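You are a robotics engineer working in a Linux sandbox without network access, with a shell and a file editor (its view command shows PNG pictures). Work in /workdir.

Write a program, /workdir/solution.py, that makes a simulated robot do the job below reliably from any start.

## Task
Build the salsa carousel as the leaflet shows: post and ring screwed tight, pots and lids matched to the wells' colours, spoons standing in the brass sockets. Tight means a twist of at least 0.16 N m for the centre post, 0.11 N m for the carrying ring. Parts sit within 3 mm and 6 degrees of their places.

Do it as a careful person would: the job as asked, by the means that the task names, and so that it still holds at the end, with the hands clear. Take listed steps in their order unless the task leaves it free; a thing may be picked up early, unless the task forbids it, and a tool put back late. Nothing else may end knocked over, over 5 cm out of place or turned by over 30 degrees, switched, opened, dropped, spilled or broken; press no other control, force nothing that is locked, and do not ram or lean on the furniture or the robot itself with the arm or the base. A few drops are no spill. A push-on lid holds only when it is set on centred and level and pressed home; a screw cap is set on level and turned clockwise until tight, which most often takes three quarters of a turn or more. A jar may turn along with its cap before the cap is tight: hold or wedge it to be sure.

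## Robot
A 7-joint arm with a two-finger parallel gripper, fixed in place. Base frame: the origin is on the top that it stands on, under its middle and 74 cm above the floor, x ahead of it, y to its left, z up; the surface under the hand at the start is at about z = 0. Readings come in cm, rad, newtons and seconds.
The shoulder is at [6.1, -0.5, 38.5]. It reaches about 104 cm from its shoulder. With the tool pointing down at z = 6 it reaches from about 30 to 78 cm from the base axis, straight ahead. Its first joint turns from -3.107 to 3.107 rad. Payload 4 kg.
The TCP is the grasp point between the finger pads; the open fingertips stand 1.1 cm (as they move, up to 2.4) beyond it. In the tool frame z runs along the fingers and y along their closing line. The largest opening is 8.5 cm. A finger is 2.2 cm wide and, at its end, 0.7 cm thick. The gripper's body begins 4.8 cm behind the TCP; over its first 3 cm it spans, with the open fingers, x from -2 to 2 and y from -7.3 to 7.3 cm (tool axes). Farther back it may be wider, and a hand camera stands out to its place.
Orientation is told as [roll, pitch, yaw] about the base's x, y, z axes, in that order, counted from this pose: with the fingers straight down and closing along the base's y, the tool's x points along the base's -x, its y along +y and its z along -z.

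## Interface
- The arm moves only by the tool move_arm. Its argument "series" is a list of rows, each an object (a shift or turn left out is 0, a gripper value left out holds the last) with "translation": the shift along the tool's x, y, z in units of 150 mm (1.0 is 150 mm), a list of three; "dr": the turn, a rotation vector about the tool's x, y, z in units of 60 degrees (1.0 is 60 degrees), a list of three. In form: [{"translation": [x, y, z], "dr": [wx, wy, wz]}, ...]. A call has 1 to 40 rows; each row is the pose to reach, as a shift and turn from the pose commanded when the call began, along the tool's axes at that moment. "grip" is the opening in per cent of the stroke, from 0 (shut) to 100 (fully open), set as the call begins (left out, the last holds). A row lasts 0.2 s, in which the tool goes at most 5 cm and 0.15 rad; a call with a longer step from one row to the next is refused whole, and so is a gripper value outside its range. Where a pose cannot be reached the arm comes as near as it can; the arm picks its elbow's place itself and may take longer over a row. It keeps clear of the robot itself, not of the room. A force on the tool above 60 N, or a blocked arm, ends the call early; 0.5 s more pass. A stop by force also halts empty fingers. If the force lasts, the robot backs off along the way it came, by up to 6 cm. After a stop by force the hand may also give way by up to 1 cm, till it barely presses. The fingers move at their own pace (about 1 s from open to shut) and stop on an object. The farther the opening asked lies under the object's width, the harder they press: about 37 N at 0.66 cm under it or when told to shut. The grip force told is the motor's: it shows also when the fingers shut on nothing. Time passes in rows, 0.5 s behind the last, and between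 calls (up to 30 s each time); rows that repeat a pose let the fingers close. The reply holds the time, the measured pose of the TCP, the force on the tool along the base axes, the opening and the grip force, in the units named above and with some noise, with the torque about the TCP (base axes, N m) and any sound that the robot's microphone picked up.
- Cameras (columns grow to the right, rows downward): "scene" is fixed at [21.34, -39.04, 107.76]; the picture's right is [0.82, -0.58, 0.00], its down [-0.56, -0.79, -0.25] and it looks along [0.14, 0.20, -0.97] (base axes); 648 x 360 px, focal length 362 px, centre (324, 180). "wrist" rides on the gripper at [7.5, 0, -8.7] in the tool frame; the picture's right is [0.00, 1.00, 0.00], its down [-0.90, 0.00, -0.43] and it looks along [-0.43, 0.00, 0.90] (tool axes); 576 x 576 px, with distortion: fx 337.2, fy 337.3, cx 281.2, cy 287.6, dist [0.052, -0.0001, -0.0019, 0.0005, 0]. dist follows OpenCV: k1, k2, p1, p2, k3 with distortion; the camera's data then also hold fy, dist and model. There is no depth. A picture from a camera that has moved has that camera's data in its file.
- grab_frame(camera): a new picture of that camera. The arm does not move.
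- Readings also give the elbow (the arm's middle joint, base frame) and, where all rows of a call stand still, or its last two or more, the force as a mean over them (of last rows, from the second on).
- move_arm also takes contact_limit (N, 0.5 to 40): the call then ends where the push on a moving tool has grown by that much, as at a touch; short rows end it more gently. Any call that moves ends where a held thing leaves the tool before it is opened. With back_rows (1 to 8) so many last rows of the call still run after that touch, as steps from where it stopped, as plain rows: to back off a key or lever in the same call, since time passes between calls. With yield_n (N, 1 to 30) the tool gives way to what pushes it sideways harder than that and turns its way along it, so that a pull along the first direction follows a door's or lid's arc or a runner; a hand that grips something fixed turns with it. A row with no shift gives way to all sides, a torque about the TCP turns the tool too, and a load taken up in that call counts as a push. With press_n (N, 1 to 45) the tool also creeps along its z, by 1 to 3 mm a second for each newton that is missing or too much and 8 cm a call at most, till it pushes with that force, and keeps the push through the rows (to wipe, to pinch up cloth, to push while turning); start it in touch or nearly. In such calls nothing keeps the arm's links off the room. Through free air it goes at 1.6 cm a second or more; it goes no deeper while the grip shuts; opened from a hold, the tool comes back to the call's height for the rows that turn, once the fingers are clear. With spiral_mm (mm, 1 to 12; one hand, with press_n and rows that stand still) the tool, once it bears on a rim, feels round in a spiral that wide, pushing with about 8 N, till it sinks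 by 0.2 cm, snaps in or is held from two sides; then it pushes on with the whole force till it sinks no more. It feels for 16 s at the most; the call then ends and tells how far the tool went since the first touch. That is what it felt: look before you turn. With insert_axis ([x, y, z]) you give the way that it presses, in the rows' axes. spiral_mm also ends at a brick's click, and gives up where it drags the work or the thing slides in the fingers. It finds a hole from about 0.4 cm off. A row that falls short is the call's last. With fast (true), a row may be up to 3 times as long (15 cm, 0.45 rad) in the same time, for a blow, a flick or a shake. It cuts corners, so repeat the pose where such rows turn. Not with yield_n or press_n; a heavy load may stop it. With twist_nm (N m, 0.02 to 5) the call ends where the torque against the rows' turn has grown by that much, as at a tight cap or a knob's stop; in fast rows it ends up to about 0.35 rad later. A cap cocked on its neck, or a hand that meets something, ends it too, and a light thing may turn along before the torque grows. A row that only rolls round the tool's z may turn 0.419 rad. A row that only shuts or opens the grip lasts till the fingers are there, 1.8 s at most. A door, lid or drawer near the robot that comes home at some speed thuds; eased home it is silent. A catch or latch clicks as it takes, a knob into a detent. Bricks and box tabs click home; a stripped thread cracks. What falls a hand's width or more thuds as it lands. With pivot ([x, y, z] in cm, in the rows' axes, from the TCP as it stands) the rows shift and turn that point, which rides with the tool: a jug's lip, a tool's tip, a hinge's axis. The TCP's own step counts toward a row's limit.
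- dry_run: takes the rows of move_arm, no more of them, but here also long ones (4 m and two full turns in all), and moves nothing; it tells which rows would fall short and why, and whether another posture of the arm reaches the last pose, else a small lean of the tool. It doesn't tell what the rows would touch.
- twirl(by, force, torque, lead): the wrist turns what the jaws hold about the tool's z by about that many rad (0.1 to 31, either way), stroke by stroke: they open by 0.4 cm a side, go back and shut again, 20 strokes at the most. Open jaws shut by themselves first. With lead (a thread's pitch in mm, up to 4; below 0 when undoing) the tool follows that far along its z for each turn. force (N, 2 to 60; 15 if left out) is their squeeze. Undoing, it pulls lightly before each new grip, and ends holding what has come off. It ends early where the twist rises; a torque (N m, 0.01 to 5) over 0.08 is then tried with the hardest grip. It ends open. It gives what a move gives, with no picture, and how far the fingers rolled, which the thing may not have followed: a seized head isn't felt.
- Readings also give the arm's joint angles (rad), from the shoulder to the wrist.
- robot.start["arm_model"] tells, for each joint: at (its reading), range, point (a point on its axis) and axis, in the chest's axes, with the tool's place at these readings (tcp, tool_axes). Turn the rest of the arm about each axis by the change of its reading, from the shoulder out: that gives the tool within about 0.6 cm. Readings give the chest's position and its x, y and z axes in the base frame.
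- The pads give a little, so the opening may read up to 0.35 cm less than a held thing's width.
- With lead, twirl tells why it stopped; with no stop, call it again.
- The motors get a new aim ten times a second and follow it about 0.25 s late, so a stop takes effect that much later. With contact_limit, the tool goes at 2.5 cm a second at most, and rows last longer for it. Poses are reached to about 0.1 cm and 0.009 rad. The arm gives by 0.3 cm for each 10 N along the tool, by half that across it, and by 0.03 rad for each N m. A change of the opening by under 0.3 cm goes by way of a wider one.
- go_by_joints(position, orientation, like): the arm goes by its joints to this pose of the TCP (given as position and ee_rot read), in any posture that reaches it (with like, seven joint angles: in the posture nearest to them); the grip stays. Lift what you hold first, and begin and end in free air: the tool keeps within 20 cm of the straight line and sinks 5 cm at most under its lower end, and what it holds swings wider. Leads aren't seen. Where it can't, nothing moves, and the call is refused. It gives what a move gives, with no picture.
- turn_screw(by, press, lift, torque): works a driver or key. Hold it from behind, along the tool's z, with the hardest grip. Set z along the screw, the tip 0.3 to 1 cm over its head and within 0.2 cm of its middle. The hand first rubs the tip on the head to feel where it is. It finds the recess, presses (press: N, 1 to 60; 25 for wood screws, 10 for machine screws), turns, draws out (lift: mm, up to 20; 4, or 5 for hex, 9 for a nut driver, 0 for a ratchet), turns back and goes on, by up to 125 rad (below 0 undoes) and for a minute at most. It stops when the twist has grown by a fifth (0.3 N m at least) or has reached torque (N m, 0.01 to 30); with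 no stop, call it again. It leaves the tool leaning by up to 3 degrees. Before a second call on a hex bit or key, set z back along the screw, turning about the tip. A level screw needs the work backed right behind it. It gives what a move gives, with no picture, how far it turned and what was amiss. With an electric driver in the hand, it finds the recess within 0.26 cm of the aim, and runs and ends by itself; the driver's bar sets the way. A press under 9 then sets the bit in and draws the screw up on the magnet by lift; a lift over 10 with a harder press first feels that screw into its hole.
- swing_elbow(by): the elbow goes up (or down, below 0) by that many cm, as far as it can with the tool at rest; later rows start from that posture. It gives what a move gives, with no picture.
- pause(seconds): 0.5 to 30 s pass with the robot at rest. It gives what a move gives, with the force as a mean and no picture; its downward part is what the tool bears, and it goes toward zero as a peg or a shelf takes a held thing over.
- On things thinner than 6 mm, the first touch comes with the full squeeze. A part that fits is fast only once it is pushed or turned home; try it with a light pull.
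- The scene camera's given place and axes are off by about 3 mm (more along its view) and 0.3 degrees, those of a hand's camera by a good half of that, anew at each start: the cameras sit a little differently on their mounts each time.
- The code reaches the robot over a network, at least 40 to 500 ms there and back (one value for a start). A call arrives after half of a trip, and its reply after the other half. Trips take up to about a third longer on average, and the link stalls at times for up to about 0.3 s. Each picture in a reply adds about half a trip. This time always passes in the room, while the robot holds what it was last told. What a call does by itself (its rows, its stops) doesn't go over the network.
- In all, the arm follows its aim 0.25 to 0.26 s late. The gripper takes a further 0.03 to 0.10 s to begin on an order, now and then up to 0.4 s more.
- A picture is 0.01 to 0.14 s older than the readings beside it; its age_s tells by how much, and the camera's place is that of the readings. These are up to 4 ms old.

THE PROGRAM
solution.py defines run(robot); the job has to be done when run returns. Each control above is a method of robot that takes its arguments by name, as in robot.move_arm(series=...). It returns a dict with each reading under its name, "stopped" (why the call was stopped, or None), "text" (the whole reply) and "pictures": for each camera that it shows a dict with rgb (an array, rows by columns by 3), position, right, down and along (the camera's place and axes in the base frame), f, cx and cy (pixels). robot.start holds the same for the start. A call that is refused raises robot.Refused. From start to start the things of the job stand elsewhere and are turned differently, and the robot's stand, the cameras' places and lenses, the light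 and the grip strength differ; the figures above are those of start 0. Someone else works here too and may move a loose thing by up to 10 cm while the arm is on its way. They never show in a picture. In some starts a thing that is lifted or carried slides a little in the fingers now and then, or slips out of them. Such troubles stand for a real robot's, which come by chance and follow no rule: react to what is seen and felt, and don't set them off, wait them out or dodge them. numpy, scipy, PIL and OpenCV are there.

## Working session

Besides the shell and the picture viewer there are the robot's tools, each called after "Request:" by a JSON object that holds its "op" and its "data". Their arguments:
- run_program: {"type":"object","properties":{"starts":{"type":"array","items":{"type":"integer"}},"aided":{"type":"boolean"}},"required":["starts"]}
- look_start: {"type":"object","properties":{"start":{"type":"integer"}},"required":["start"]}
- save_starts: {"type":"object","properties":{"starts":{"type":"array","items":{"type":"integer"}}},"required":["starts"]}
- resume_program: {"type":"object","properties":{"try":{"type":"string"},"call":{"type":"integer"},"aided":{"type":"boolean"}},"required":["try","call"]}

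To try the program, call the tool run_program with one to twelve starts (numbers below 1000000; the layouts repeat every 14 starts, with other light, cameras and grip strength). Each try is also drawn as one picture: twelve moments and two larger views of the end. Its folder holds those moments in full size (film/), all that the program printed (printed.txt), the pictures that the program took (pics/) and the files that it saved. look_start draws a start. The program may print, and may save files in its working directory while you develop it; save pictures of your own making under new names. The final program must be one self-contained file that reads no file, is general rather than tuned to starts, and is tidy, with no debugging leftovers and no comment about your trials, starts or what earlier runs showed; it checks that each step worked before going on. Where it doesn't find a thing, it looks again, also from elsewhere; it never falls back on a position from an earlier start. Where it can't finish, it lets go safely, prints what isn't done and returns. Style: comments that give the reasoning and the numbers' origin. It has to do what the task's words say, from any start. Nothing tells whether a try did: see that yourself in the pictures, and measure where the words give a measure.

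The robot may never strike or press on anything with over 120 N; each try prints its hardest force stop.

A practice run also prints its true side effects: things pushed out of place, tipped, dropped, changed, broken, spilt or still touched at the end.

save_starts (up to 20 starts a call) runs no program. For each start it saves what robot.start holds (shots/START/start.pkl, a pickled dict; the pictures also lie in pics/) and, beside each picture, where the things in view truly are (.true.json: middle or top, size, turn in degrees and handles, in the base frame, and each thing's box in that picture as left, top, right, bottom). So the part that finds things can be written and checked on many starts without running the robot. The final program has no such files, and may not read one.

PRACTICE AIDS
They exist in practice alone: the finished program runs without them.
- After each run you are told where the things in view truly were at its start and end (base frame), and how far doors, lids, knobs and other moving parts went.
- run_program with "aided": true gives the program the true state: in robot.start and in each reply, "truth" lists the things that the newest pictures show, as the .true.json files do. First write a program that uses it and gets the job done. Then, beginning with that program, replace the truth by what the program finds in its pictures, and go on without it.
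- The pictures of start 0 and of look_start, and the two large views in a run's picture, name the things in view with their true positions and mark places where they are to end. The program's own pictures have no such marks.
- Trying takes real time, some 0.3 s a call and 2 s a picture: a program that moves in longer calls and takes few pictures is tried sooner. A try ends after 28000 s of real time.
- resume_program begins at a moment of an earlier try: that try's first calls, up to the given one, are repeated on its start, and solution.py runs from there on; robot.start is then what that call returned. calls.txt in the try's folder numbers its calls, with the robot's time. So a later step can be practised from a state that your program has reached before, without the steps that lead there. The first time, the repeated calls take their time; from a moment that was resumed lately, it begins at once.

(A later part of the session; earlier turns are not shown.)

View /workdir/dev/scene_m0.png

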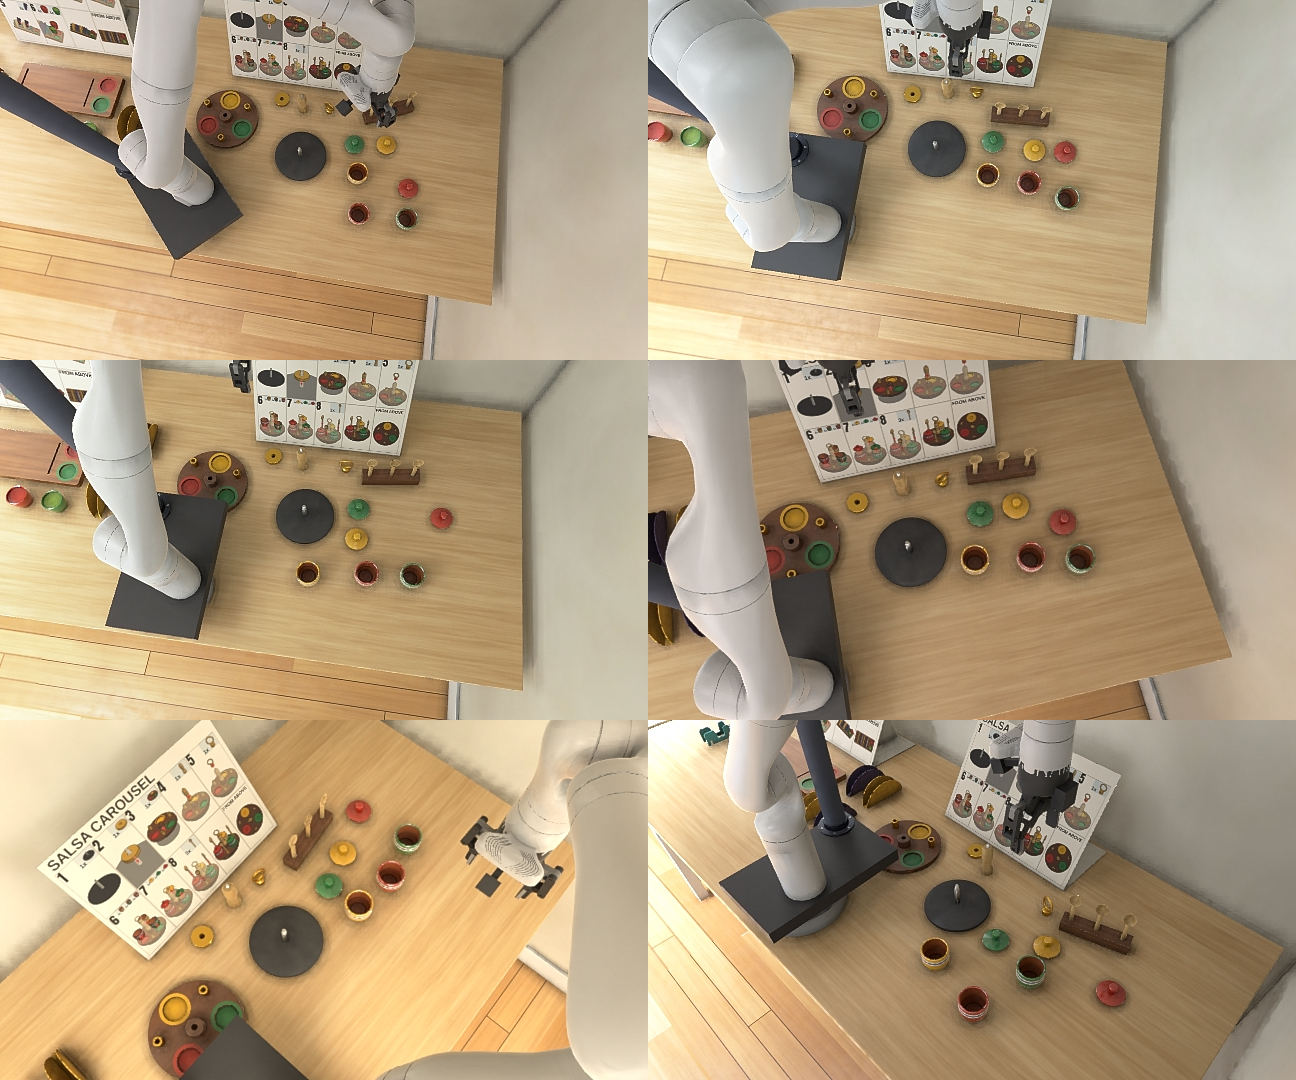

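View /workdir/dev/scene_m6.png

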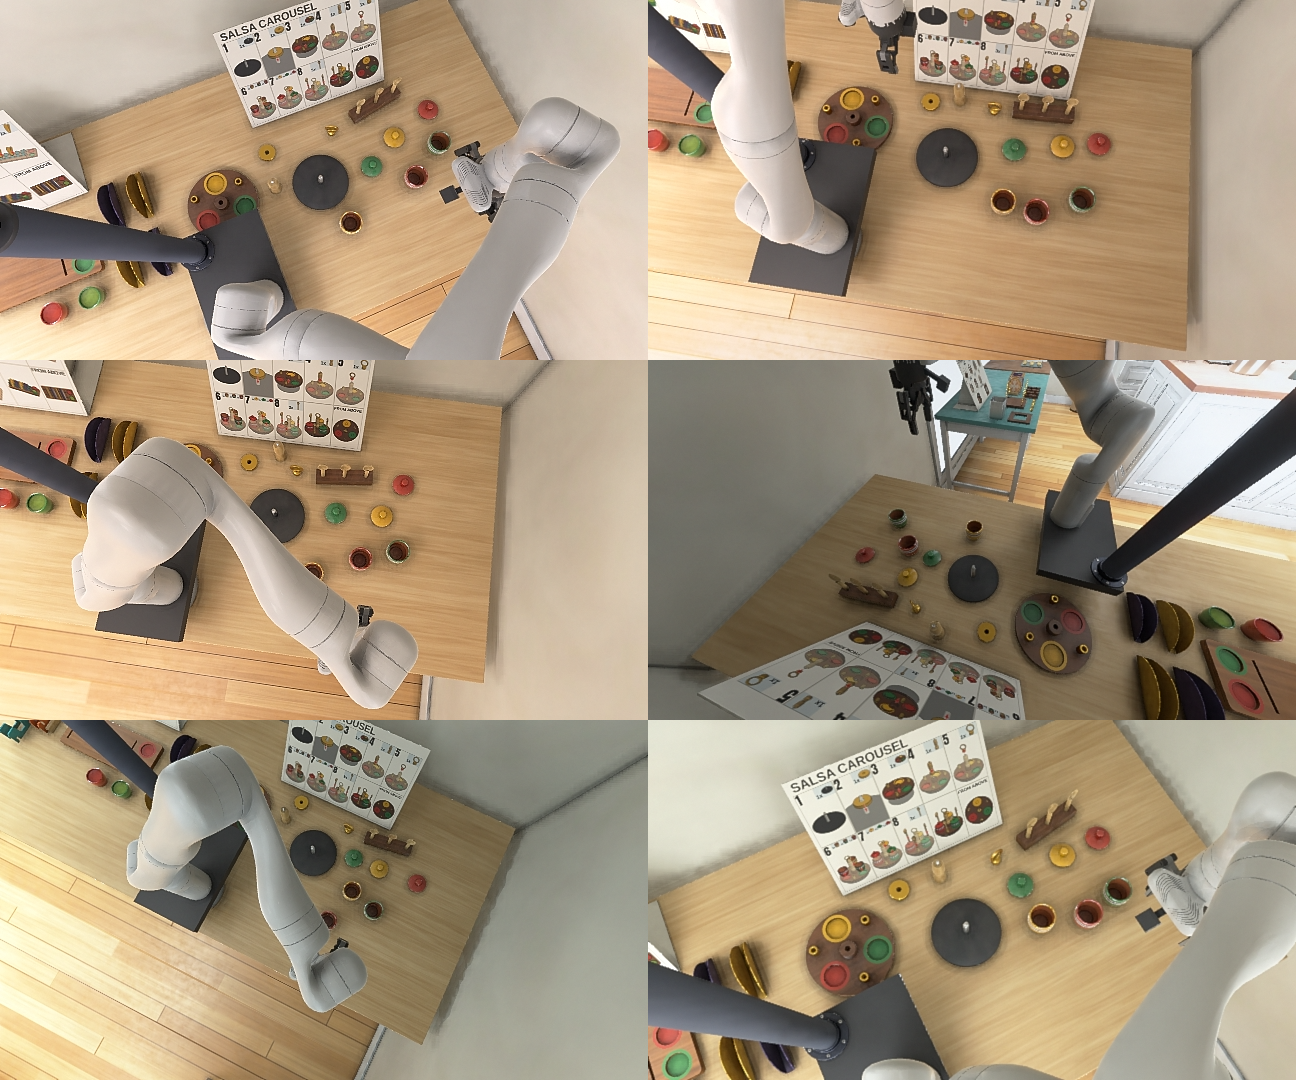

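View /workdir/dev/wrist_m0.png

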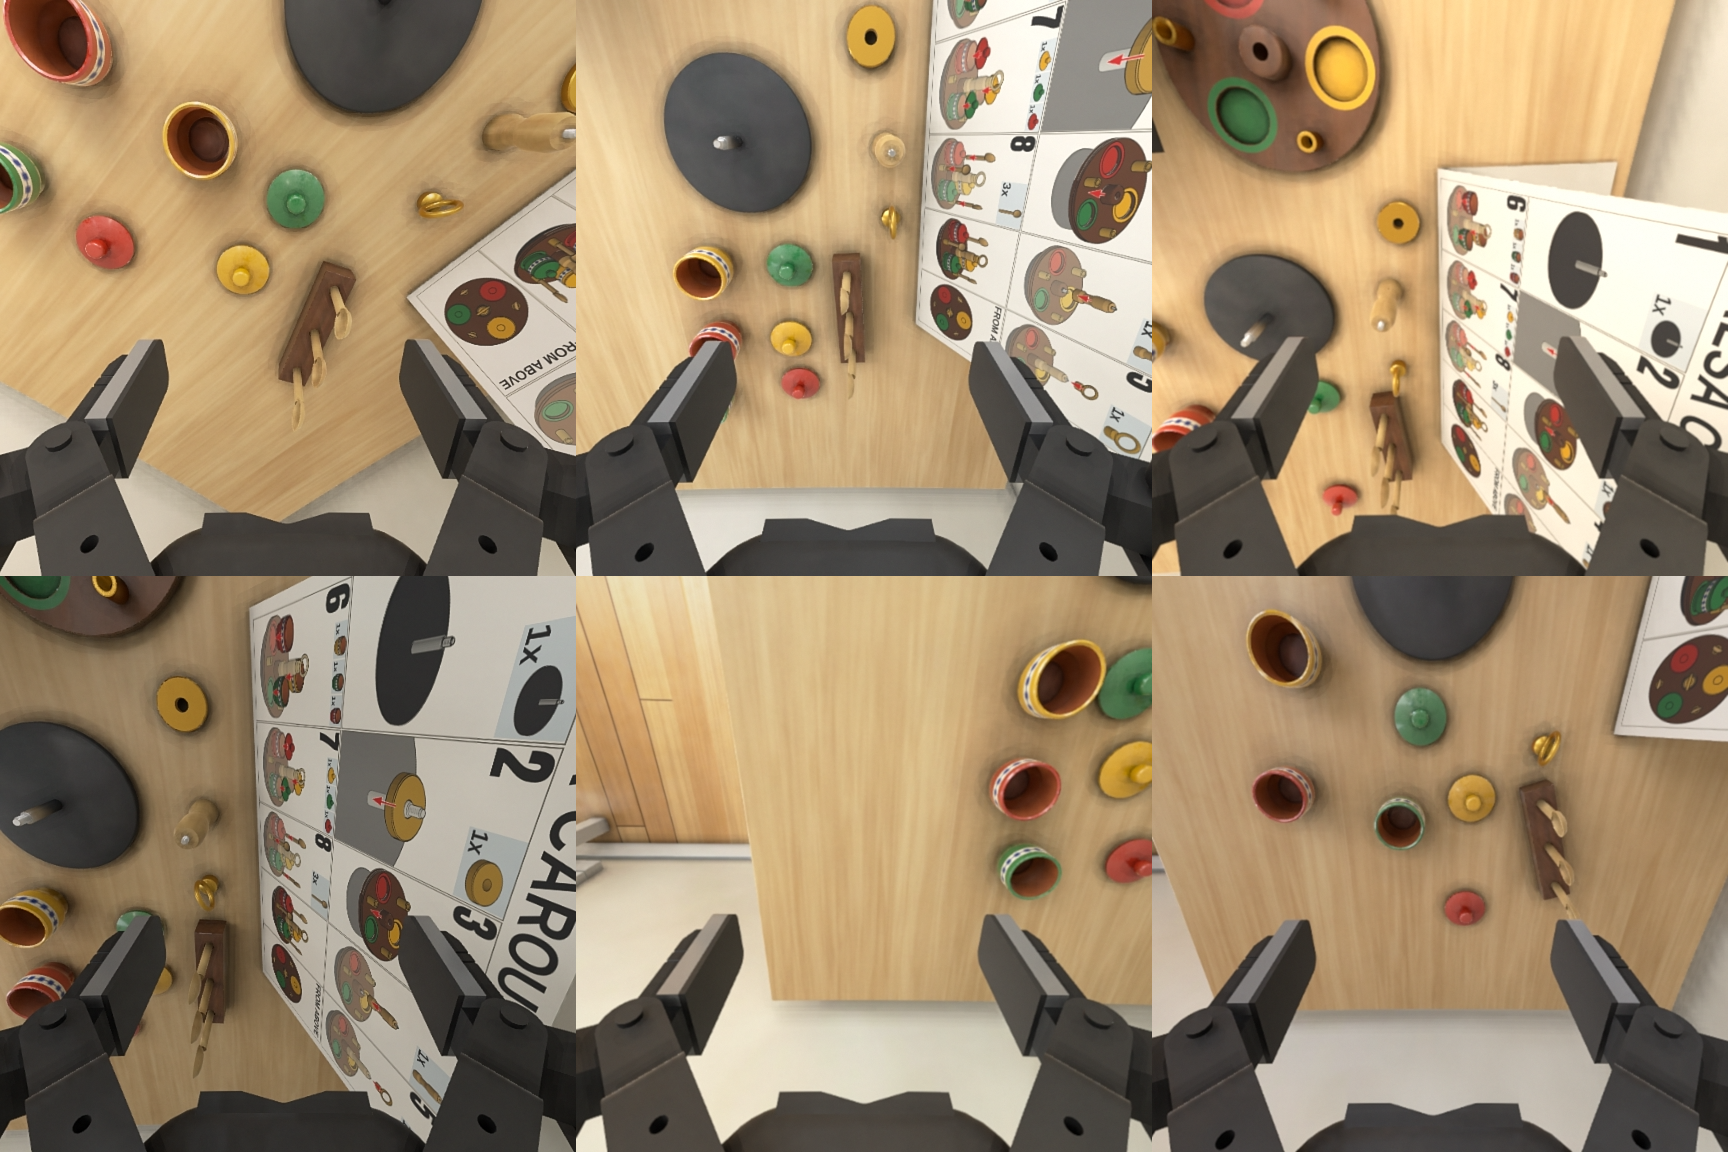

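```bash
cd /workdir; cat > dev/lib0.py <<'E'
import numpy as np, cv2, pickle, json
from scipy.spatial.transform import Rotation as Rot
R0=np.diag([-1.,1.,-1.])
def rpy2R(r): return Rot.from_euler('xyz',r).as_matrix()@R0
def R2rpy(R): return Rot.from_matrix(R@R0).as_euler('xyz')
def down(yaw,pitch=0.): return Rot.from_euler('z',yaw).as_matrix()@Rot.from_euler('y',pitch).as_matrix()@R0
CAMP=np.array([7.5,0,-8.7])
CAMR=np.array([[0,1,0],[-0.902,0,-0.4317],[-0.4317,0,0.902]]).T
class Arm:
    def __init__(s,robot):
        s.r=robot; s.take(robot.start); s.sync(); s.n=0; s.log=[]
    def take(s,o):
        s.o=o; s.p=np.array(o['position'],float); s.R=rpy2R(o['ee_rot']); return o
    def sync(s): s.cp=s.p.copy(); s.cR=s.R.copy()
    def rows(s,p,R,step=4.5,rstep=0.14):
        d=s.cR.T@(np.array(p,float)-s.cp); w=Rot.from_matrix(s.cR.T@R).as_rotvec()
        n=max(1,int(np.ceil(max(np.linalg.norm(d)/step,np.linalg.norm(w)/rstep))))
        return [{'translation':(d*k/n/15).tolist(),'dr':(w*k/n/(np.pi/3)).tolist()} for k in range(1,n+1)]
    def move(s,p,R=None,step=4.5,rstep=0.14,hold=0,**kw):
        R=s.cR if R is None else R
        rows=s.rows(p,R,step,rstep); rows+= [rows[-1]]*hold
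        o=s.take(s.r.move_arm(series=rows,**kw))
        s.cp=np.array(p,float); s.cR=R
        if o['stopped'] or 'press_n' in kw or np.linalg.norm(s.p-s.cp)>0.6: s.sync()
        print('move',np.round(p,2),kw,'->',o['position'],o['ee_rot'],'F',o['ft_force'],'T',o['wrist_torque'],'w',o['gripper_width'],o['grasp_force'],'stop',o['stopped'],'q',o['joint angles'],'t',o['clock'])
        return o
    def grip(s,g,n=1,**kw):
        o=s.take(s.r.move_arm(series=[{'translation':[0,0,0]}]*n,grip=g,**kw))
        print('grip',g,o['position'],'F',o['ft_force'],'w',o['gripper_width'],o['grasp_force'],o['stopped'],'t',o['clock'])
        return o
    def snap(s,name,cam='wrist'):
        o=s.r.grab_frame(camera=cam)
        p=o['pictures'][cam]
        s.log.append((name,p,{k:v for k,v in o.items() if k!='pictures'}))
        cv2.imwrite(f'v_{name}.png',p['rgb'][:,:,::-1])
        return p
    def save(s): pickle.dump(s.log,open('views.pkl','wb'))
def campose(target,dist,yaw,tilt):
    """tool pose so the camera looks at target from dist, view tilted from the vertical by tilt toward yaw"""
    R=down(yaw,-(tilt-np.radians(25.57)))
    along=R@CAMR[:,2]
    return np.array(target)-along*dist-R@CAMP,R
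E
cat dev/lib0.py > solution.py; cat >> solution.py <<'E'
def run(robot):
    a=Arm(robot)
    print(robot.start.keys())
    T={t['name']:t for t in robot.start['truth']} if not isinstance(robot.start['truth'],dict) else None
    print(robot.start['truth'])
    L=np.array([55.4,22.5,13.3]); ya=np.radians(45)
    ex=np.array([np.cos(-ya),np.sin(-ya),0]); ey=np.array([np.cos(ya),np.sin(ya),0])
    k=0
    for u,z,d in [(0,13,36),(-12,8,20),(0,8,20),(12,8,20),(12,17,20),(0,17,20),(-12,17,20)]:
        tgt=L+ex*u+ey*(-9.6+z*0.55); tgt[2]=z
        p,R=campose(tgt,d,ya,np.radians(50))
        o=a.move(p,R)
        if k==0: print(o['text'], o.keys(), o['pictures'].keys())
        a.snap(f'leaf{k}'); k+=1
    a.move([35,0,30],down(0))
    a.save()
E
```

```text
(no output)
```

Request:
{"op": "run_program", "data": {"starts": [0], "aided": true}}

```text
start 0: the program ran to its end; ended at 17 s after 15 calls; force stops 0; side effects: none; picture: runs/002_start0/film.png
truly, at the start (base frame, cm): carousel foot middle [36.0, -5.9, 3.9], turned -35.0 degrees; bearing ring middle [42.1, 13.6, 0.5], turned 63.0 degrees; turntable middle [24.0, 18.0, 1.9], turned -42.0 degrees; salsa pot middle [39.2, -31.3, 2.6], turned 49.0 degrees; pot lid middle [56.7, -33.5, 1.7], turned 63.0 degrees; salsa spoon middle [61.5, -8.2, 6.0], turned -19.0 degrees; salsa pot middle [49.7, -40.5, 2.6], turned 15.0 degrees; pot lid middle [51.9, -12.6, 1.7], turned 27.0 degrees; salsa spoon middle [67.1, -10.2, 6.0], turned -19.0 degrees; salsa pot middle [46.3, -21.2, 2.6], turned 41.0 degrees; pot lid middle [59.9, -18.5, 1.7], turned 50.0 degrees; salsa spoon middle [72.8, -12.1, 6.0], turned -19.0 degrees; centre post middle [45.9, 6.9, 4.8], turned 49.0 degrees; carrying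 ring middle [52.4, 1.5, 2.7], turned -74.0 degrees; spoon block middle [67.1, -10.2, 1.5], turned -19.0 degrees; salsa carousel leaflet middle [55.4, 22.5, 13.3], turned -45.0 degrees
truly, at the end (base frame, cm): carousel foot middle [36.0, -5.9, 3.9], turned -35.0 degrees; bearing ring middle [42.1, 13.6, 0.5], turned 63.0 degrees; turntable middle [24.0, 18.0, 1.9], turned -42.0 degrees; salsa pot middle [39.2, -31.3, 2.6], turned 49.0 degrees; pot lid middle [56.7, -33.5, 1.7], turned 63.0 degrees; salsa spoon middle [61.5, -8.2, 6.0], turned -19.0 degrees; salsa pot middle [49.7, -40.5, 2.6], turned 15.0 degrees; pot lid middle [51.9, -12.6, 1.7], turned 27.0 degrees; salsa spoon middle [67.1, -10.2, 6.0], turned -19.0 degrees; salsa pot middle [46.3, -21.2, 2.6], turned 41.0 degrees; pot lid middle [59.9, -18.5, 1.7], turned 50.0 degrees; salsa spoon middle [72.8, -12.1, 6.0], turned -19.0 degrees; centre post middle [45.9, 6.9, 4.8], turned 49.0 degrees; carrying ring middle [52.4, 1.5, 2.7], turned -74.0 degrees; salsa carousel leaflet middle [55.4, 22.5, 13.3], turned -45.0 degrees; spoon block middle [67.1, -10.2, 1.5], turned -19.0 degrees
, -10.2, 1.5], 'size': [16.0, 3.6, 3.0], 'yaw': -19.0, 'tilt': 0, 'foot_top_z': [0.0, 3.0]}, {'name': 'salsa carousel leaflet', 'centre': [55.4, 22.5, 13.3], 'size': [42.0, 19.3, 26.5], 'yaw': -45.0, 'tilt': 0, 'foot_top_z': [0.0, 26.5]}]
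move [41.54  8.64 31.32] {} -> [41.36, 8.59, 31.45] [-0.005, -0.428, 0.789] F [0.4, 0.1, 0.2] T [-0.01, -0.01, -0.03] w 8.53 0.1 stop None q [0.403, 0.058, 0.449, 2.244, -0.59, 0.627, -1.866] t 2.0
clock: 2.0
position: [41.36, 8.59, 31.45]
ee_rot: [-0.005, -0.428, 0.789]
ft_force: [0.4, 0.1, 0.2]
wrist_torque: [-0.01, -0.01, -0.03]
gripper_width: 8.53
grasp_force: 0.1
joint angles: [0.403, 0.058, 0.449, 2.244, -0.59, 0.627, -1.866]
elbow: [8.72, 0.52, 80.49]
joints allow a turn about the tool's z of: [1.222, -4.887]
chest position: [-0.0, 0.01, 38.5]
chest axes: [[1.0, 0.0, 0.0], [0.0, 1.0, 0.0], [0.0, 0.0, 1.0]] dict_keys(['stopped', 'text', 'clock', 'position', 'ee_rot', 'ft_force', 'wrist_torque', 'gripper_width', 'grasp_force', 'joint angles', 'elbow', "joints allow a turn about the tool's z of", 'chest position', 'chest axes', 'truth', 'pictures']) dict_keys([])
move [39.78 23.85 16.03] {} -> [39.57, 23.9, 16.11] [-0.003, -0.426, 0.786] F [0.3, 0.1, 0.2] T [-0.01, 0.0, 0.02] w 8.53 0.1 stop None q [0.019, 0.665, -0.717, 2.356, -1.047, -0.367, -1.799] t 5.1
move [48.26 15.36 16.03] {} -> [48.06, 15.52, 15.99] [-0.002, -0.424, 0.787] F [-0.2, 0.7, 0.3] T [-0.02, 0.01, 0.01] w 8.53 0.1 stop None q [-0.122, 0.63, -0.428, 2.206, -0.993, -0.016, -1.546] t 7.3
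move [56.75  6.88 16.03] {} -> [56.59, 6.82, 16.15] [-0.002, -0.424, 0.785] F [-1.0, 0.2, -0.7] T [0.03, 0.02, 0.0] w 8.53 0.0 stop None q [-0.126, 0.668, -0.101, 1.955, -0.841, 0.337, -1.524] t 9.0
move [60.25 10.38 25.03] {} -> [60.14, 10.19, 24.9] [-0.004, -0.424, 0.787] F [-0.6, 0.3, -0.6] T [0.02, -0.03, 0.01] w 8.53 0.0 stop None q [0.12, 0.548, 0.14, 1.772, -0.663, 0.614, -1.859] t 11.2
move [51.76 18.86 25.03] {} -> [51.87, 18.73, 24.95] [-0.005, -0.426, 0.786] F [0.7, 0.0, 1.2] T [-0.08, -0.03, 0.0] w 8.53 0.1 stop None q [0.358, 0.424, 0.133, 2.005, -0.681, 0.426, -2.018] t 12.7
move [43.28 27.35 25.03] {} -> [43.25, 27.36, 24.87] [-0.005, -0.426, 0.787] F [-0.6, 0.1, 0.0] T [0.01, -0.06, -0.03] w 8.53 0.1 stop None q [0.756, 0.351, 0.229, 2.143, -0.623, 0.288, -2.346] t 14.2
move [35  0 30] {} -> [34.77, -0.1, 30.02] [0.0, -0.002, 0.002] F [0.4, -0.7, -0.7] T [0.0, 0.02, 0.0] w 8.53 0.0 stop None q [0.749, 0.105, 0.834, 2.161, -0.098, 0.909, -2.997] t 16.6
```

```bash
cd /workdir; ls -R runs/002_start0 | head -70; cat runs/002_start0/calls.txt | head; cd runs/002_start0; python3 -c "
import cv2,numpy as np
a=[cv2.rotate(cv2.imread(f'v_leaf{k}.png'),cv2.ROTATE_180) for k in range(7)]
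cv2.imwrite('/workdir/dev/leaf.png',np.vstack([np.hstack([a[6],a[5],a[4]]),np.hstack([a[1],a[2],a[3]])]))
cv2.imwrite('/workdir/dev/leaf0.png',cv2.resize(a[0],None,fx=2,fy=2,interpolation=cv2.INTER_CUBIC))
"
```

```text
runs/002_start0:
calls.txt
film
film.png
pics
printed.txt
solution.py
v_leaf0.png
v_leaf1.png
v_leaf2.png
v_leaf3.png
v_leaf4.png
v_leaf5.png
v_leaf6.png
views.pkl

runs/002_start0/film:
00_0s.png
01_0s.png
02_5s.png
03_5s.png
04_5s.png
05_11s.png
06_11s.png
07_17s.png
08_17s.png
09_17s.png
10_17s.png
11_17s.png

runs/002_start0/pics:
000_scene.json
000_scene.png
000_wrist.json
000_wrist.png
002_wrist.json
002_wrist.png
005_wrist.json
005_wrist.png
007_wrist.json
007_wrist.png
009_wrist.json
009_wrist.png
012_wrist.json
012_wrist.png
014_wrist.json
014_wrist.png
016_wrist.json
016_wrist.png
1 2.0 s move_arm
2 2.2 s grab_frame
3 5.1 s move_arm
4 5.2 s grab_frame
5 7.3 s move_arm
6 7.5 s grab_frame
7 9.0 s move_arm
8 9.1 s grab_frame
9 11.2 s move_arm
10 11.3 s grab_frame
```

View /workdir/dev/leaf.png

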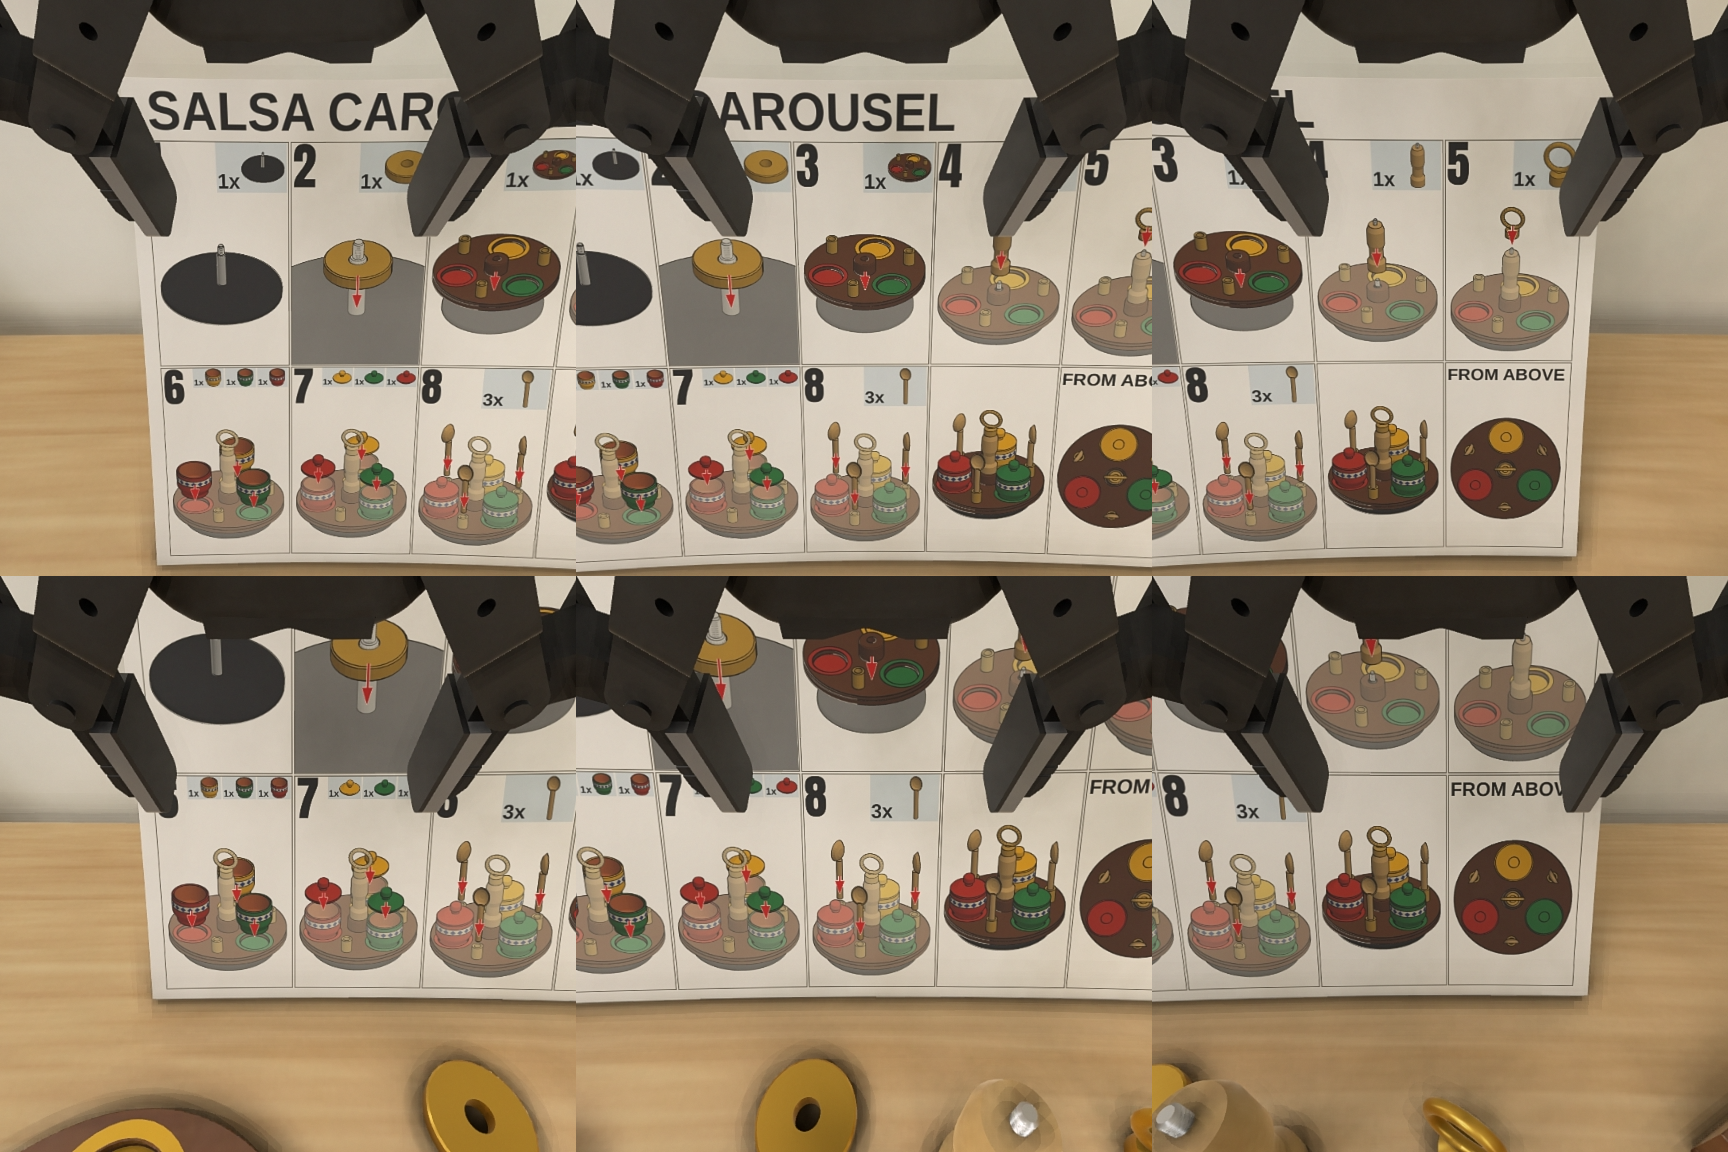

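```bash
cd /workdir; python3 -c "
import cv2,numpy as np
a=cv2.rotate(cv2.imread('runs/002_start0/v_leaf3.png'),cv2.ROTATE_180)
cv2.imwrite('dev/z.png',cv2.resize(a[190:430,20:440],None,fx=4,fy=4,interpolation=cv2.INTER_CUBIC))
"
cat dev/lib0.py > solution.py; cat >> solution.py <<'E'
def run(robot):
    a=Arm(robot)
    def view(name,t,d,yaw,tilt):
        p,R=campose(t,d,np.radians(yaw),np.radians(tilt))
        a.move(p,R,hold=2); a.snap(name)
    a.move([40,-5,32],down(0))
    view('foot_s',[36,-5.9,4],28,0,60)
    view('foot_t',[36,-5.9,4],28,0,25)
    a.move([40,-5,25],down(0))
    view('post_s',[45.9,6.9,5],22,30,55)
    view('cring_s',[52.4,1.5,3],22,16,50)
    view('cring_t',[52.4,1.5,3],22,16,20)
    a.move([45,0,25],down(0))
    view('bear_t',[42.1,13.6,1],26,20,20)
    a.move([35,10,25],down(0))
    a.move([30,20,25],down(1.5))
    view('tt_t',[24,18,2],28,90,10)
    view('tt_s',[24,18,2],28,135,45)
    a.move([35,10,28],down(1.5))
    a.move([45,-15,28],down(0))
    view('pot_t',[46.3,-21.2,3],22,0,10)
    view('pot_s',[49.7,-40.5,3],22,-40,60)
    a.move([50,-25,25],down(0))
    view('lid_s',[56.7,-33.5,2],22,-20,55)
    a.move([55,-20,25],down(0.5))
    view('spoon_s',[67.1,-10.2,6],24,71,60)
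    a.move([55,-15,25],down(0.5))
    view('spoon_e',[61.5,-8.2,6],22,0,60)
    a.move([55,-15,28],down(0))
    view('spoon_t',[67.1,-10.2,8],24,-19,10)
    a.move([45,-10,30],down(0))
    a.save()
E
```

```text
(no output)
```

Request:
{"op": "run_program", "data": {"starts": [0]}}

```text
start 0: the program ran to its end; ended at 66 s after 40 calls; force stops 0; side effects: none; picture: runs/003_start0/film.png
truly, at the start (base frame, cm): carousel foot middle [36.0, -5.9, 3.9], turned -35.0 degrees; bearing ring middle [42.1, 13.6, 0.5], turned 63.0 degrees; turntable middle [24.0, 18.0, 1.9], turned -42.0 degrees; salsa pot middle [39.2, -31.3, 2.6], turned 49.0 degrees; pot lid middle [56.7, -33.5, 1.7], turned 63.0 degrees; salsa spoon middle [61.5, -8.2, 6.0], turned -19.0 degrees; salsa pot middle [49.7, -40.5, 2.6], turned 15.0 degrees; pot lid middle [51.9, -12.6, 1.7], turned 27.0 degrees; salsa spoon middle [67.1, -10.2, 6.0], turned -19.0 degrees; salsa pot middle [46.3, -21.2, 2.6], turned 41.0 degrees; pot lid middle [59.9, -18.5, 1.7], turned 50.0 degrees; salsa spoon middle [72.8, -12.1, 6.0], turned -19.0 degrees; centre post middle [45.9, 6.9, 4.8], turned 49.0 degrees; carrying ring middle [52.4, 1.5, 2.7], turned -74.0 degrees; spoon block middle [67.1, -10.2, 1.5], turned -19.0 degrees; salsa carousel leaflet middle [55.4, 22.5, 13.3], turned -45.0 degrees
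truly, at the end (base frame, cm): carousel foot middle [36.0, -5.9, 3.9], turned -35.0 degrees; bearing ring middle [42.1, 13.6, 0.5], turned 63.0 degrees; turntable middle [24.0, 18.0, 1.9], turned -42.0 degrees; salsa pot middle [39.2, -31.3, 2.6], turned 49.0 degrees; pot lid middle [56.7, -33.5, 1.7], turned 63.0 degrees; salsa spoon middle [61.5, -8.2, 6.0], turned -19.0 degrees; salsa pot middle [49.7, -40.5, 2.6], turned 15.0 degrees; pot lid middle [51.9, -12.6, 1.7], turned 27.0 degrees; salsa spoon middle [67.1, -10.2, 6.0], turned -19.0 degrees; salsa pot middle [46.3, -21.2, 2.6], turned 41.0 degrees; pot lid middle [59.9, -18.5, 1.7], turned 50.0 degrees; salsa spoon middle [72.8, -12.1, 6.0], turned -19.0 degrees; centre post middle [45.9, 6.9, 4.8], turned 49.0 degrees; carrying ring middle [52.4, 1.5, 2.7], turned -74.0 degrees; spoon block middle [67.1, -10.2, 1.5], turned -19.0 degrees; salsa carousel leaflet middle [55.4, 22.5, 13.3], turned -45.0 degrees
F [-0.7, 1.4, -1.0] T [-0.05, -0.02, 0.0] w 8.53 0.2 stop None q [-0.661, 0.55, -1.395, 2.101, -2.498, -1.031, 0.426] t 29.5
move [ 45 -15  28] {} -> [45.0, -15.1, 28.14] [0.0, 0.0, -0.005] F [-0.6, -0.2, 0.0] T [-0.04, 0.03, -0.03] w 8.53 0.1 stop None q [-0.977, 0.567, -0.911, 1.772, -2.634, -1.058, -0.122] t 32.4
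move [ 47.37 -21.2   14.27] {} -> [47.38, -21.24, 14.18] [0.0, 0.27, -0.003] F [0.4, -0.4, 0.1] T [0.0, -0.01, 0.05] w 8.53 0.0 stop None q [-0.78, 0.981, -0.691, 1.484, -2.463, -1.208, -0.112] t 34.2
move [ 43.61 -35.39  11.06] {} -> [43.67, -35.39, 11.05] [0.0, -0.6, -0.698] F [-0.8, 0.1, -0.4] T [-0.01, -0.02, -0.02] w 8.53 0.1 stop None q [-0.382, 0.871, 0.56, 2.227, -2.468, 0.639, -0.761] t 37.8
move [ 50 -25  25] {} -> [50.07, -25.04, 24.97] [0.004, -0.002, -0.004] F [0.5, 0.2, 0.5] T [-0.03, 0.01, -0.01] w 8.53 0.0 stop None q [-1.063, 0.853, -1.019, 1.504, -2.391, -1.21, -0.077] t 41.7
move [ 49.92 -31.03  10.72] {} -> [49.95, -31.15, 10.75] [0.005, -0.515, -0.355] F [0.8, 1.1, 0.3] T [-0.01, -0.05, 0.02] w 8.53 0.0 stop None q [-1.323, 1.086, -0.932, 2.023, -1.121, -0.559, -1.349] t 44.3
move [ 55 -20  25] {} -> [55.01, -19.98, 25.12] [0.004, -0.002, 0.501] F [-0.5, -0.7, -1.1] T [-0.02, 0.03, 0.02] w 8.53 0.1 stop None q [-0.955, 0.997, -1.218, 1.41, -2.211, -1.37, 0.218] t 47.3
move [ 63.95 -19.35  15.06] {} -> [64.08, -19.38, 15.11] [0.002, -0.606, 1.234] F [0.1, 0.2, 0.0] T [0.02, -0.02, -0.02] w 8.53 0.0 stop None q [-1.025, 1.515, -1.482, 1.042, -2.246, -1.335, 1.306] t 49.8
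move [ 55 -15  25] {} -> [55.05, -15.13, 25.04] [-0.002, -0.002, 0.498] F [0.7, 0.1, 0.1] T [0.01, 0.02, 0.02] w 8.53 0.0 stop None q [-0.871, 0.922, -1.134, 1.48, -2.288, -1.285, 0.143] t 52.4
move [53.55 -8.2  14.06] {} -> [53.53, -8.32, 14.05] [0.002, -0.6, 0.0] F [-0.3, -0.5, 0.6] T [-0.01, 0.0, -0.01] w 8.53 0.0 stop None q [-0.895, 0.96, -0.902, 2.29, -0.747, -0.658, -1.887] t 55.8
move [ 55 -15  28] {} -> [55.04, -15.08, 27.9] [0.002, 0.0, 0.0] F [0.6, -0.5, -0.3] T [-0.06, 0.0, 0.01] w 8.53 0.1 stop None q [0.115, 0.661, 0.71, 1.48, -0.452, 1.169, -2.471] t 59.5
move [ 67.78 -10.43  21.24] {} -> [67.8, -10.54, 20.98] [-0.002, 0.274, -0.335] F [0.3, -0.3, -0.4] T [0.02, 0.01, -0.01] w 8.53 0.0 stop None q [-0.005, 1.311, 1.194, 0.431, -1.101, 1.929, -3.065] t 63.0
move [ 45 -10  30] {} -> [45.28, -9.99, 30.02] [0.003, 0.0, -0.004] F [0.2, -0.4, -0.1] T [-0.02, 0.02, 0.0] w 8.53 0.0 stop None q [0.635, 0.777, 1.531, 1.831, -0.799, 1.361, -2.053] t 66.2
```

View /workdir/dev/z.png

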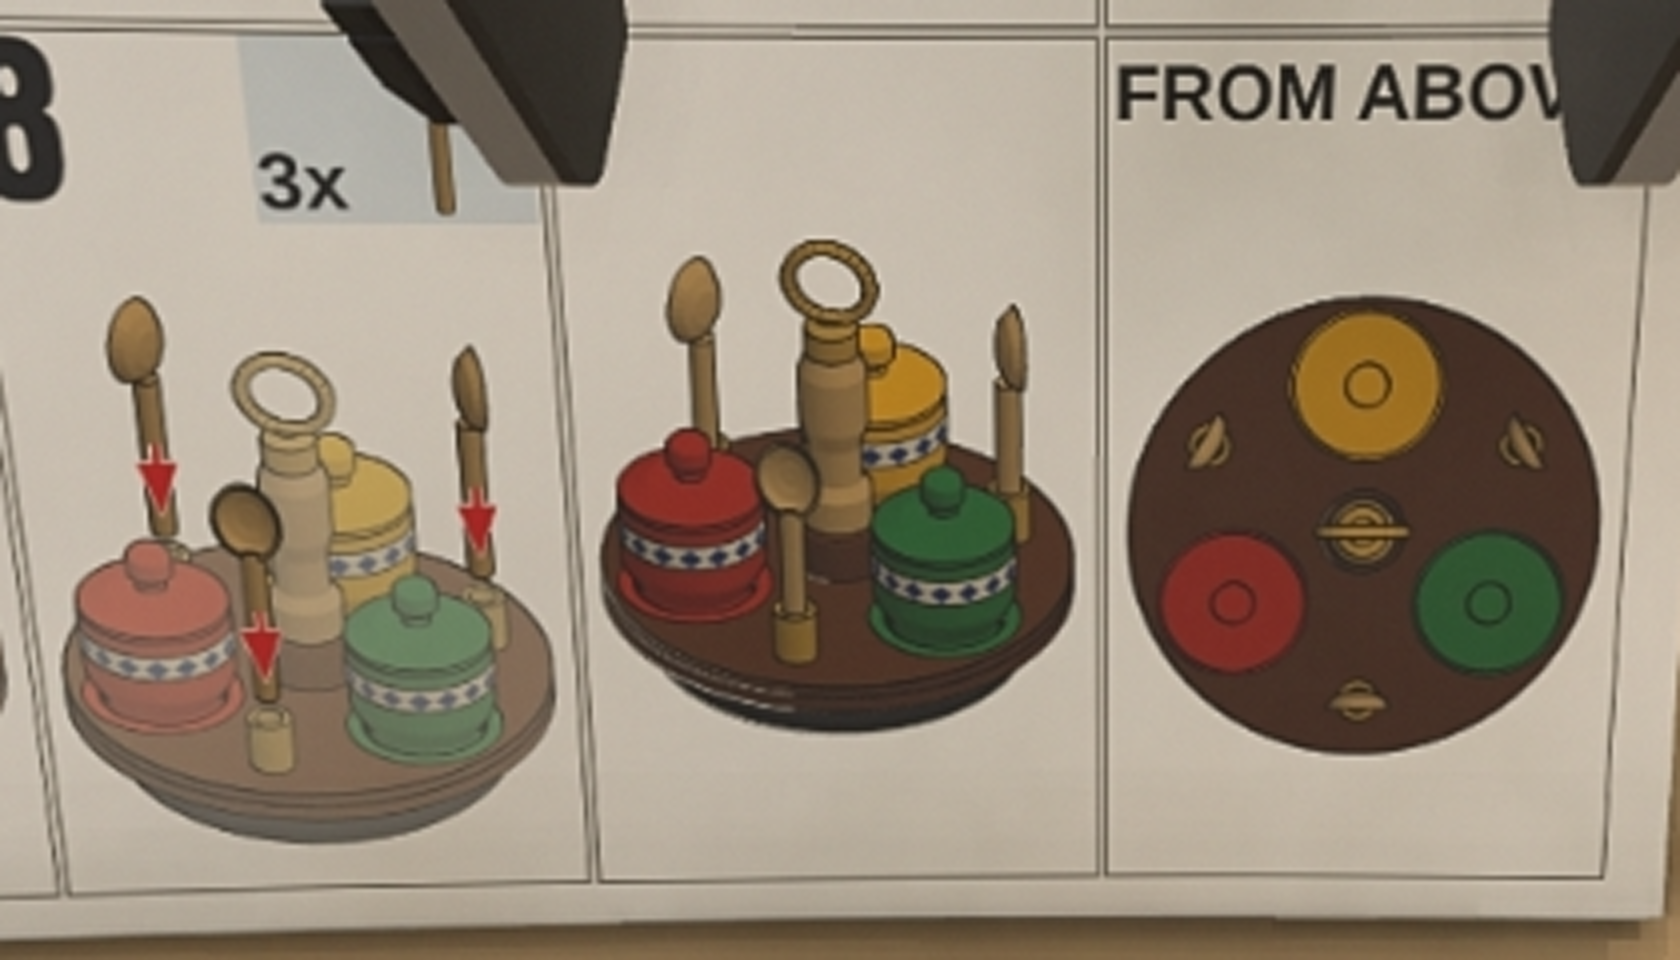

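```bash
cd /workdir; head -20 runs/003_start0/printed.txt; cat > dev/mont.py <<'E'
import sys,cv2,numpy as np
# usage: mont.py out cols scale rot files...
out,cols,sc,rot=sys.argv[1],int(sys.argv[2]),float(sys.argv[3]),int(sys.argv[4])
ims=[]
for f in sys.argv[5:]:
    a=cv2.imread(f)
    if rot: a=cv2.rotate(a,cv2.ROTATE_180)
    a=cv2.resize(a,None,fx=sc,fy=sc,interpolation=cv2.INTER_CUBIC if sc>1 else cv2.INTER_AREA)
    cv2.putText(a,f.split('/')[-1][:-4],(5,15),0,0.5,(0,255,255),1)
    ims.append(a)
H=max(i.shape[0] for i in ims);W=max(i.shape[1] for i in ims)
ims=[cv2.copyMakeBorder(i,0,H-i.shape[0],0,W-i.shape[1],0) for i in ims]
while len(ims)%cols: ims.append(np.zeros_like(ims[0]))
cv2.imwrite(out,np.vstack([np.hstack(ims[j:j+cols]) for j in range(0,len(ims),cols)]))
E
cd runs/003_start0; python3 ../../dev/mont.py ../../dev/m1.png 3 1 1 v_foot_s.png v_post_s.png v_cring_s.png v_cring_t.png v_tt_t.png v_tt_s.png;  python3 ../../dev/mont.py ../../dev/m2.png 3 1 1 v_pot_t.png v_pot_s.png v_lid_s.png v_spoon_s.png v_spoon_e.png v_spoon_t.png
```

```text
move [40 -5 32] {} -> [39.68, -4.92, 31.89] [-0.002, -0.003, 0.0] F [-0.7, -1.0, 0.2] T [0.03, -0.01, 0.0] w 8.53 0.1 stop None q [0.567, 0.222, 0.862, 1.986, -0.197, 1.016, -2.754] t 1.6
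move [22.86 -5.9  15.06] {} -> [32.26, -5.46, 24.68] [-0.002, -0.262, 0.0] F [0.5, 0.4, 0.5] T [-0.06, 0.0, -0.02] w 8.53 0.0 stop None q [0.548, 0.014, 0.876, 2.532, -0.265, 0.361, -2.578] t 3.1
move [31.58 -5.9  20.6 ] {} -> [31.66, -5.92, 20.47] [0.003, 0.012, 0.0] F [0.2, -0.1, -0.7] T [-0.03, 0.04, 0.0] w 8.53 0.0 stop None q [0.372, 0.326, 0.752, 2.379, -0.415, 0.572, -2.429] t 4.8
move [40 -5 25] {} -> [40.1, -5.01, 25.01] [-0.005, 0.0, 0.002] F [0.1, -0.4, -0.5] T [0.0, 0.05, 0.0] w 8.53 0.2 stop None q [0.469, 0.368, 0.796, 2.091, -0.353, 0.819, -2.602] t 6.3
move [39.65  3.29 13.72] {} -> [39.83, 1.84, 15.69] [0.023, -0.417, 0.419] F [0.4, 0.4, 0.5] T [-0.01, -0.03, -0.01] w 8.53 0.1 stop None q [-0.841, 0.754, -0.953, 2.531, -0.934, -0.44, -1.611] t 9.4
move [46.22 -0.27 12.32] {} -> [46.4, -0.31, 12.39] [-0.002, -0.426, 0.279] F [-0.8, 0.2, -0.1] T [0.02, 0.0, 0.03] w 8.53 0.1 stop None q [-0.745, 0.888, -0.871, 2.379, -0.939, -0.545, -1.67] t 11.1
move [51.53  1.25 14.29] {} -> [51.49, 1.2, 14.34] [0.003, 0.098, 0.281] F [0.2, 0.5, 0.3] T [0.02, 0.01, 0.0] w 8.53 0.0 stop None q [-0.375, 0.873, -0.684, 1.693, -2.478, -0.93, -0.318] t 14.6
move [45  0 25] {} -> [44.98, -0.09, 25.11] [0.003, 0.0, 0.002] F [-1.0, -0.3, 0.0] T [0.02, 0.03, 0.0] w 8.53 0.1 stop None q [-0.567, 0.517, -0.791, 1.911, -2.683, -0.902, -0.45] t 16.2
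move [39.96 12.82 16.04] {} -> [39.86, 12.68, 16.12] [-0.006, 0.097, 0.349] F [0.1, -0.2, 0.1] T [0.0, 0.01, 0.0] w 8.53 0.1 stop None q [-0.136, 0.712, -0.726, 2.004, -2.494, -0.785, -0.644] t 18.1
move [35 10 25] {} -> [34.89, 10.02, 25.1] [-0.001, -0.007, 0.002] F [0.4, -0.7, 0.8] T [-0.01, 0.02, 0.0] w 8.53 0.2 stop None q [-0.349, 0.344, -0.852, 2.166, -2.765, -0.775, -0.745] t 19.6
move [30 20 25] {} -> [30.12, 19.94, 25.07] [0.0, 0.0, 1.501] F [0.0, -0.6, -0.7] T [-0.06, -0.02, -0.03] w 8.53 0.1 stop None q [-0.197, 0.548, -1.229, 2.136, -2.477, -0.92, 0.079] t 22.5
move [24.   18.02 19.18] {} -> [24.11, 17.97, 19.36] [-0.002, 0.269, 1.572] F [0.2, -0.3, 0.2] T [-0.01, 0.01, 0.02] w 8.53 0.1 stop None q [0.262, 0.654, -0.993, 2.215, -2.365, -0.995, -0.23] t 24.1
move [30.95 11.05 16.09] {} -> [31.14, 10.96, 16.2] [-0.004, -0.34, 2.354] F [0.8, 0.4, 0.1] T [-0.02, -0.02, 0.03] w 8.53 0.0 stop None q [-0.703, 1.114, -1.372, 2.218, -2.175, -0.969, 1.107] t 27.2
move [35 10 28] {} -> [35.08, 10.12, 28.02] [-0.003, -0.002, 1.496] F [-0.7, 1.4, -1.0] T [-0.05, -0.02, 0.0] w 8.53 0.2 stop None q [-0.661, 0.55, -1.395, 2.101, -2.498, -1.031, 0.426] t 29.5
move [ 45 -15  28] {} -> [45.0, -15.1, 28.14] [0.0, 0.0, -0.005] F [-0.6, -0.2, 0.0] T [-0.04, 0.03, -0.03] w 8.53 0.1 stop None q [-0.977, 0.567, -0.911, 1.772, -2.634, -1.058, -0.122] t 32.4
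move [ 47.37 -21.2   14.27] {} -> [47.38, -21.24, 14.18] [0.0, 0.27, -0.003] F [0.4, -0.4, 0.1] T [0.0, -0.01, 0.05] w 8.53 0.0 stop None q [-0.78, 0.981, -0.691, 1.484, -2.463, -1.208, -0.112] t 34.2
move [ 43.61 -35.39  11.06] {} -> [43.67, -35.39, 11.05] [0.0, -0.6, -0.698] F [-0.8, 0.1, -0.4] T [-0.01, -0.02, -0.02] w 8.53 0.1 stop None q [-0.382, 0.871, 0.56, 2.227, -2.468, 0.639, -0.761] t 37.8
move [ 50 -25  25] {} -> [50.07, -25.04, 24.97] [0.004, -0.002, -0.004] F [0.5, 0.2, 0.5] T [-0.03, 0.01, -0.01] w 8.53 0.0 stop None q [-1.063, 0.853, -1.019, 1.504, -2.391, -1.21, -0.077] t 41.7
move [ 49.92 -31.03  10.72] {} -> [49.95, -31.15, 10.75] [0.005, -0.515, -0.355] F [0.8, 1.1, 0.3] T [-0.01, -0.05, 0.02] w 8.53 0.0 stop None q [-1.323, 1.086, -0.932, 2.023, -1.121, -0.559, -1.349] t 44.3
move [ 55 -20  25] {} -> [55.01, -19.98, 25.12] [0.004, -0.002, 0.501] F [-0.5, -0.7, -1.1] T [-0.02, 0.03, 0.02] w 8.53 0.1 stop None q [-0.955, 0.997, -1.218, 1.41, -2.211, -1.37, 0.218] t 47.3
```

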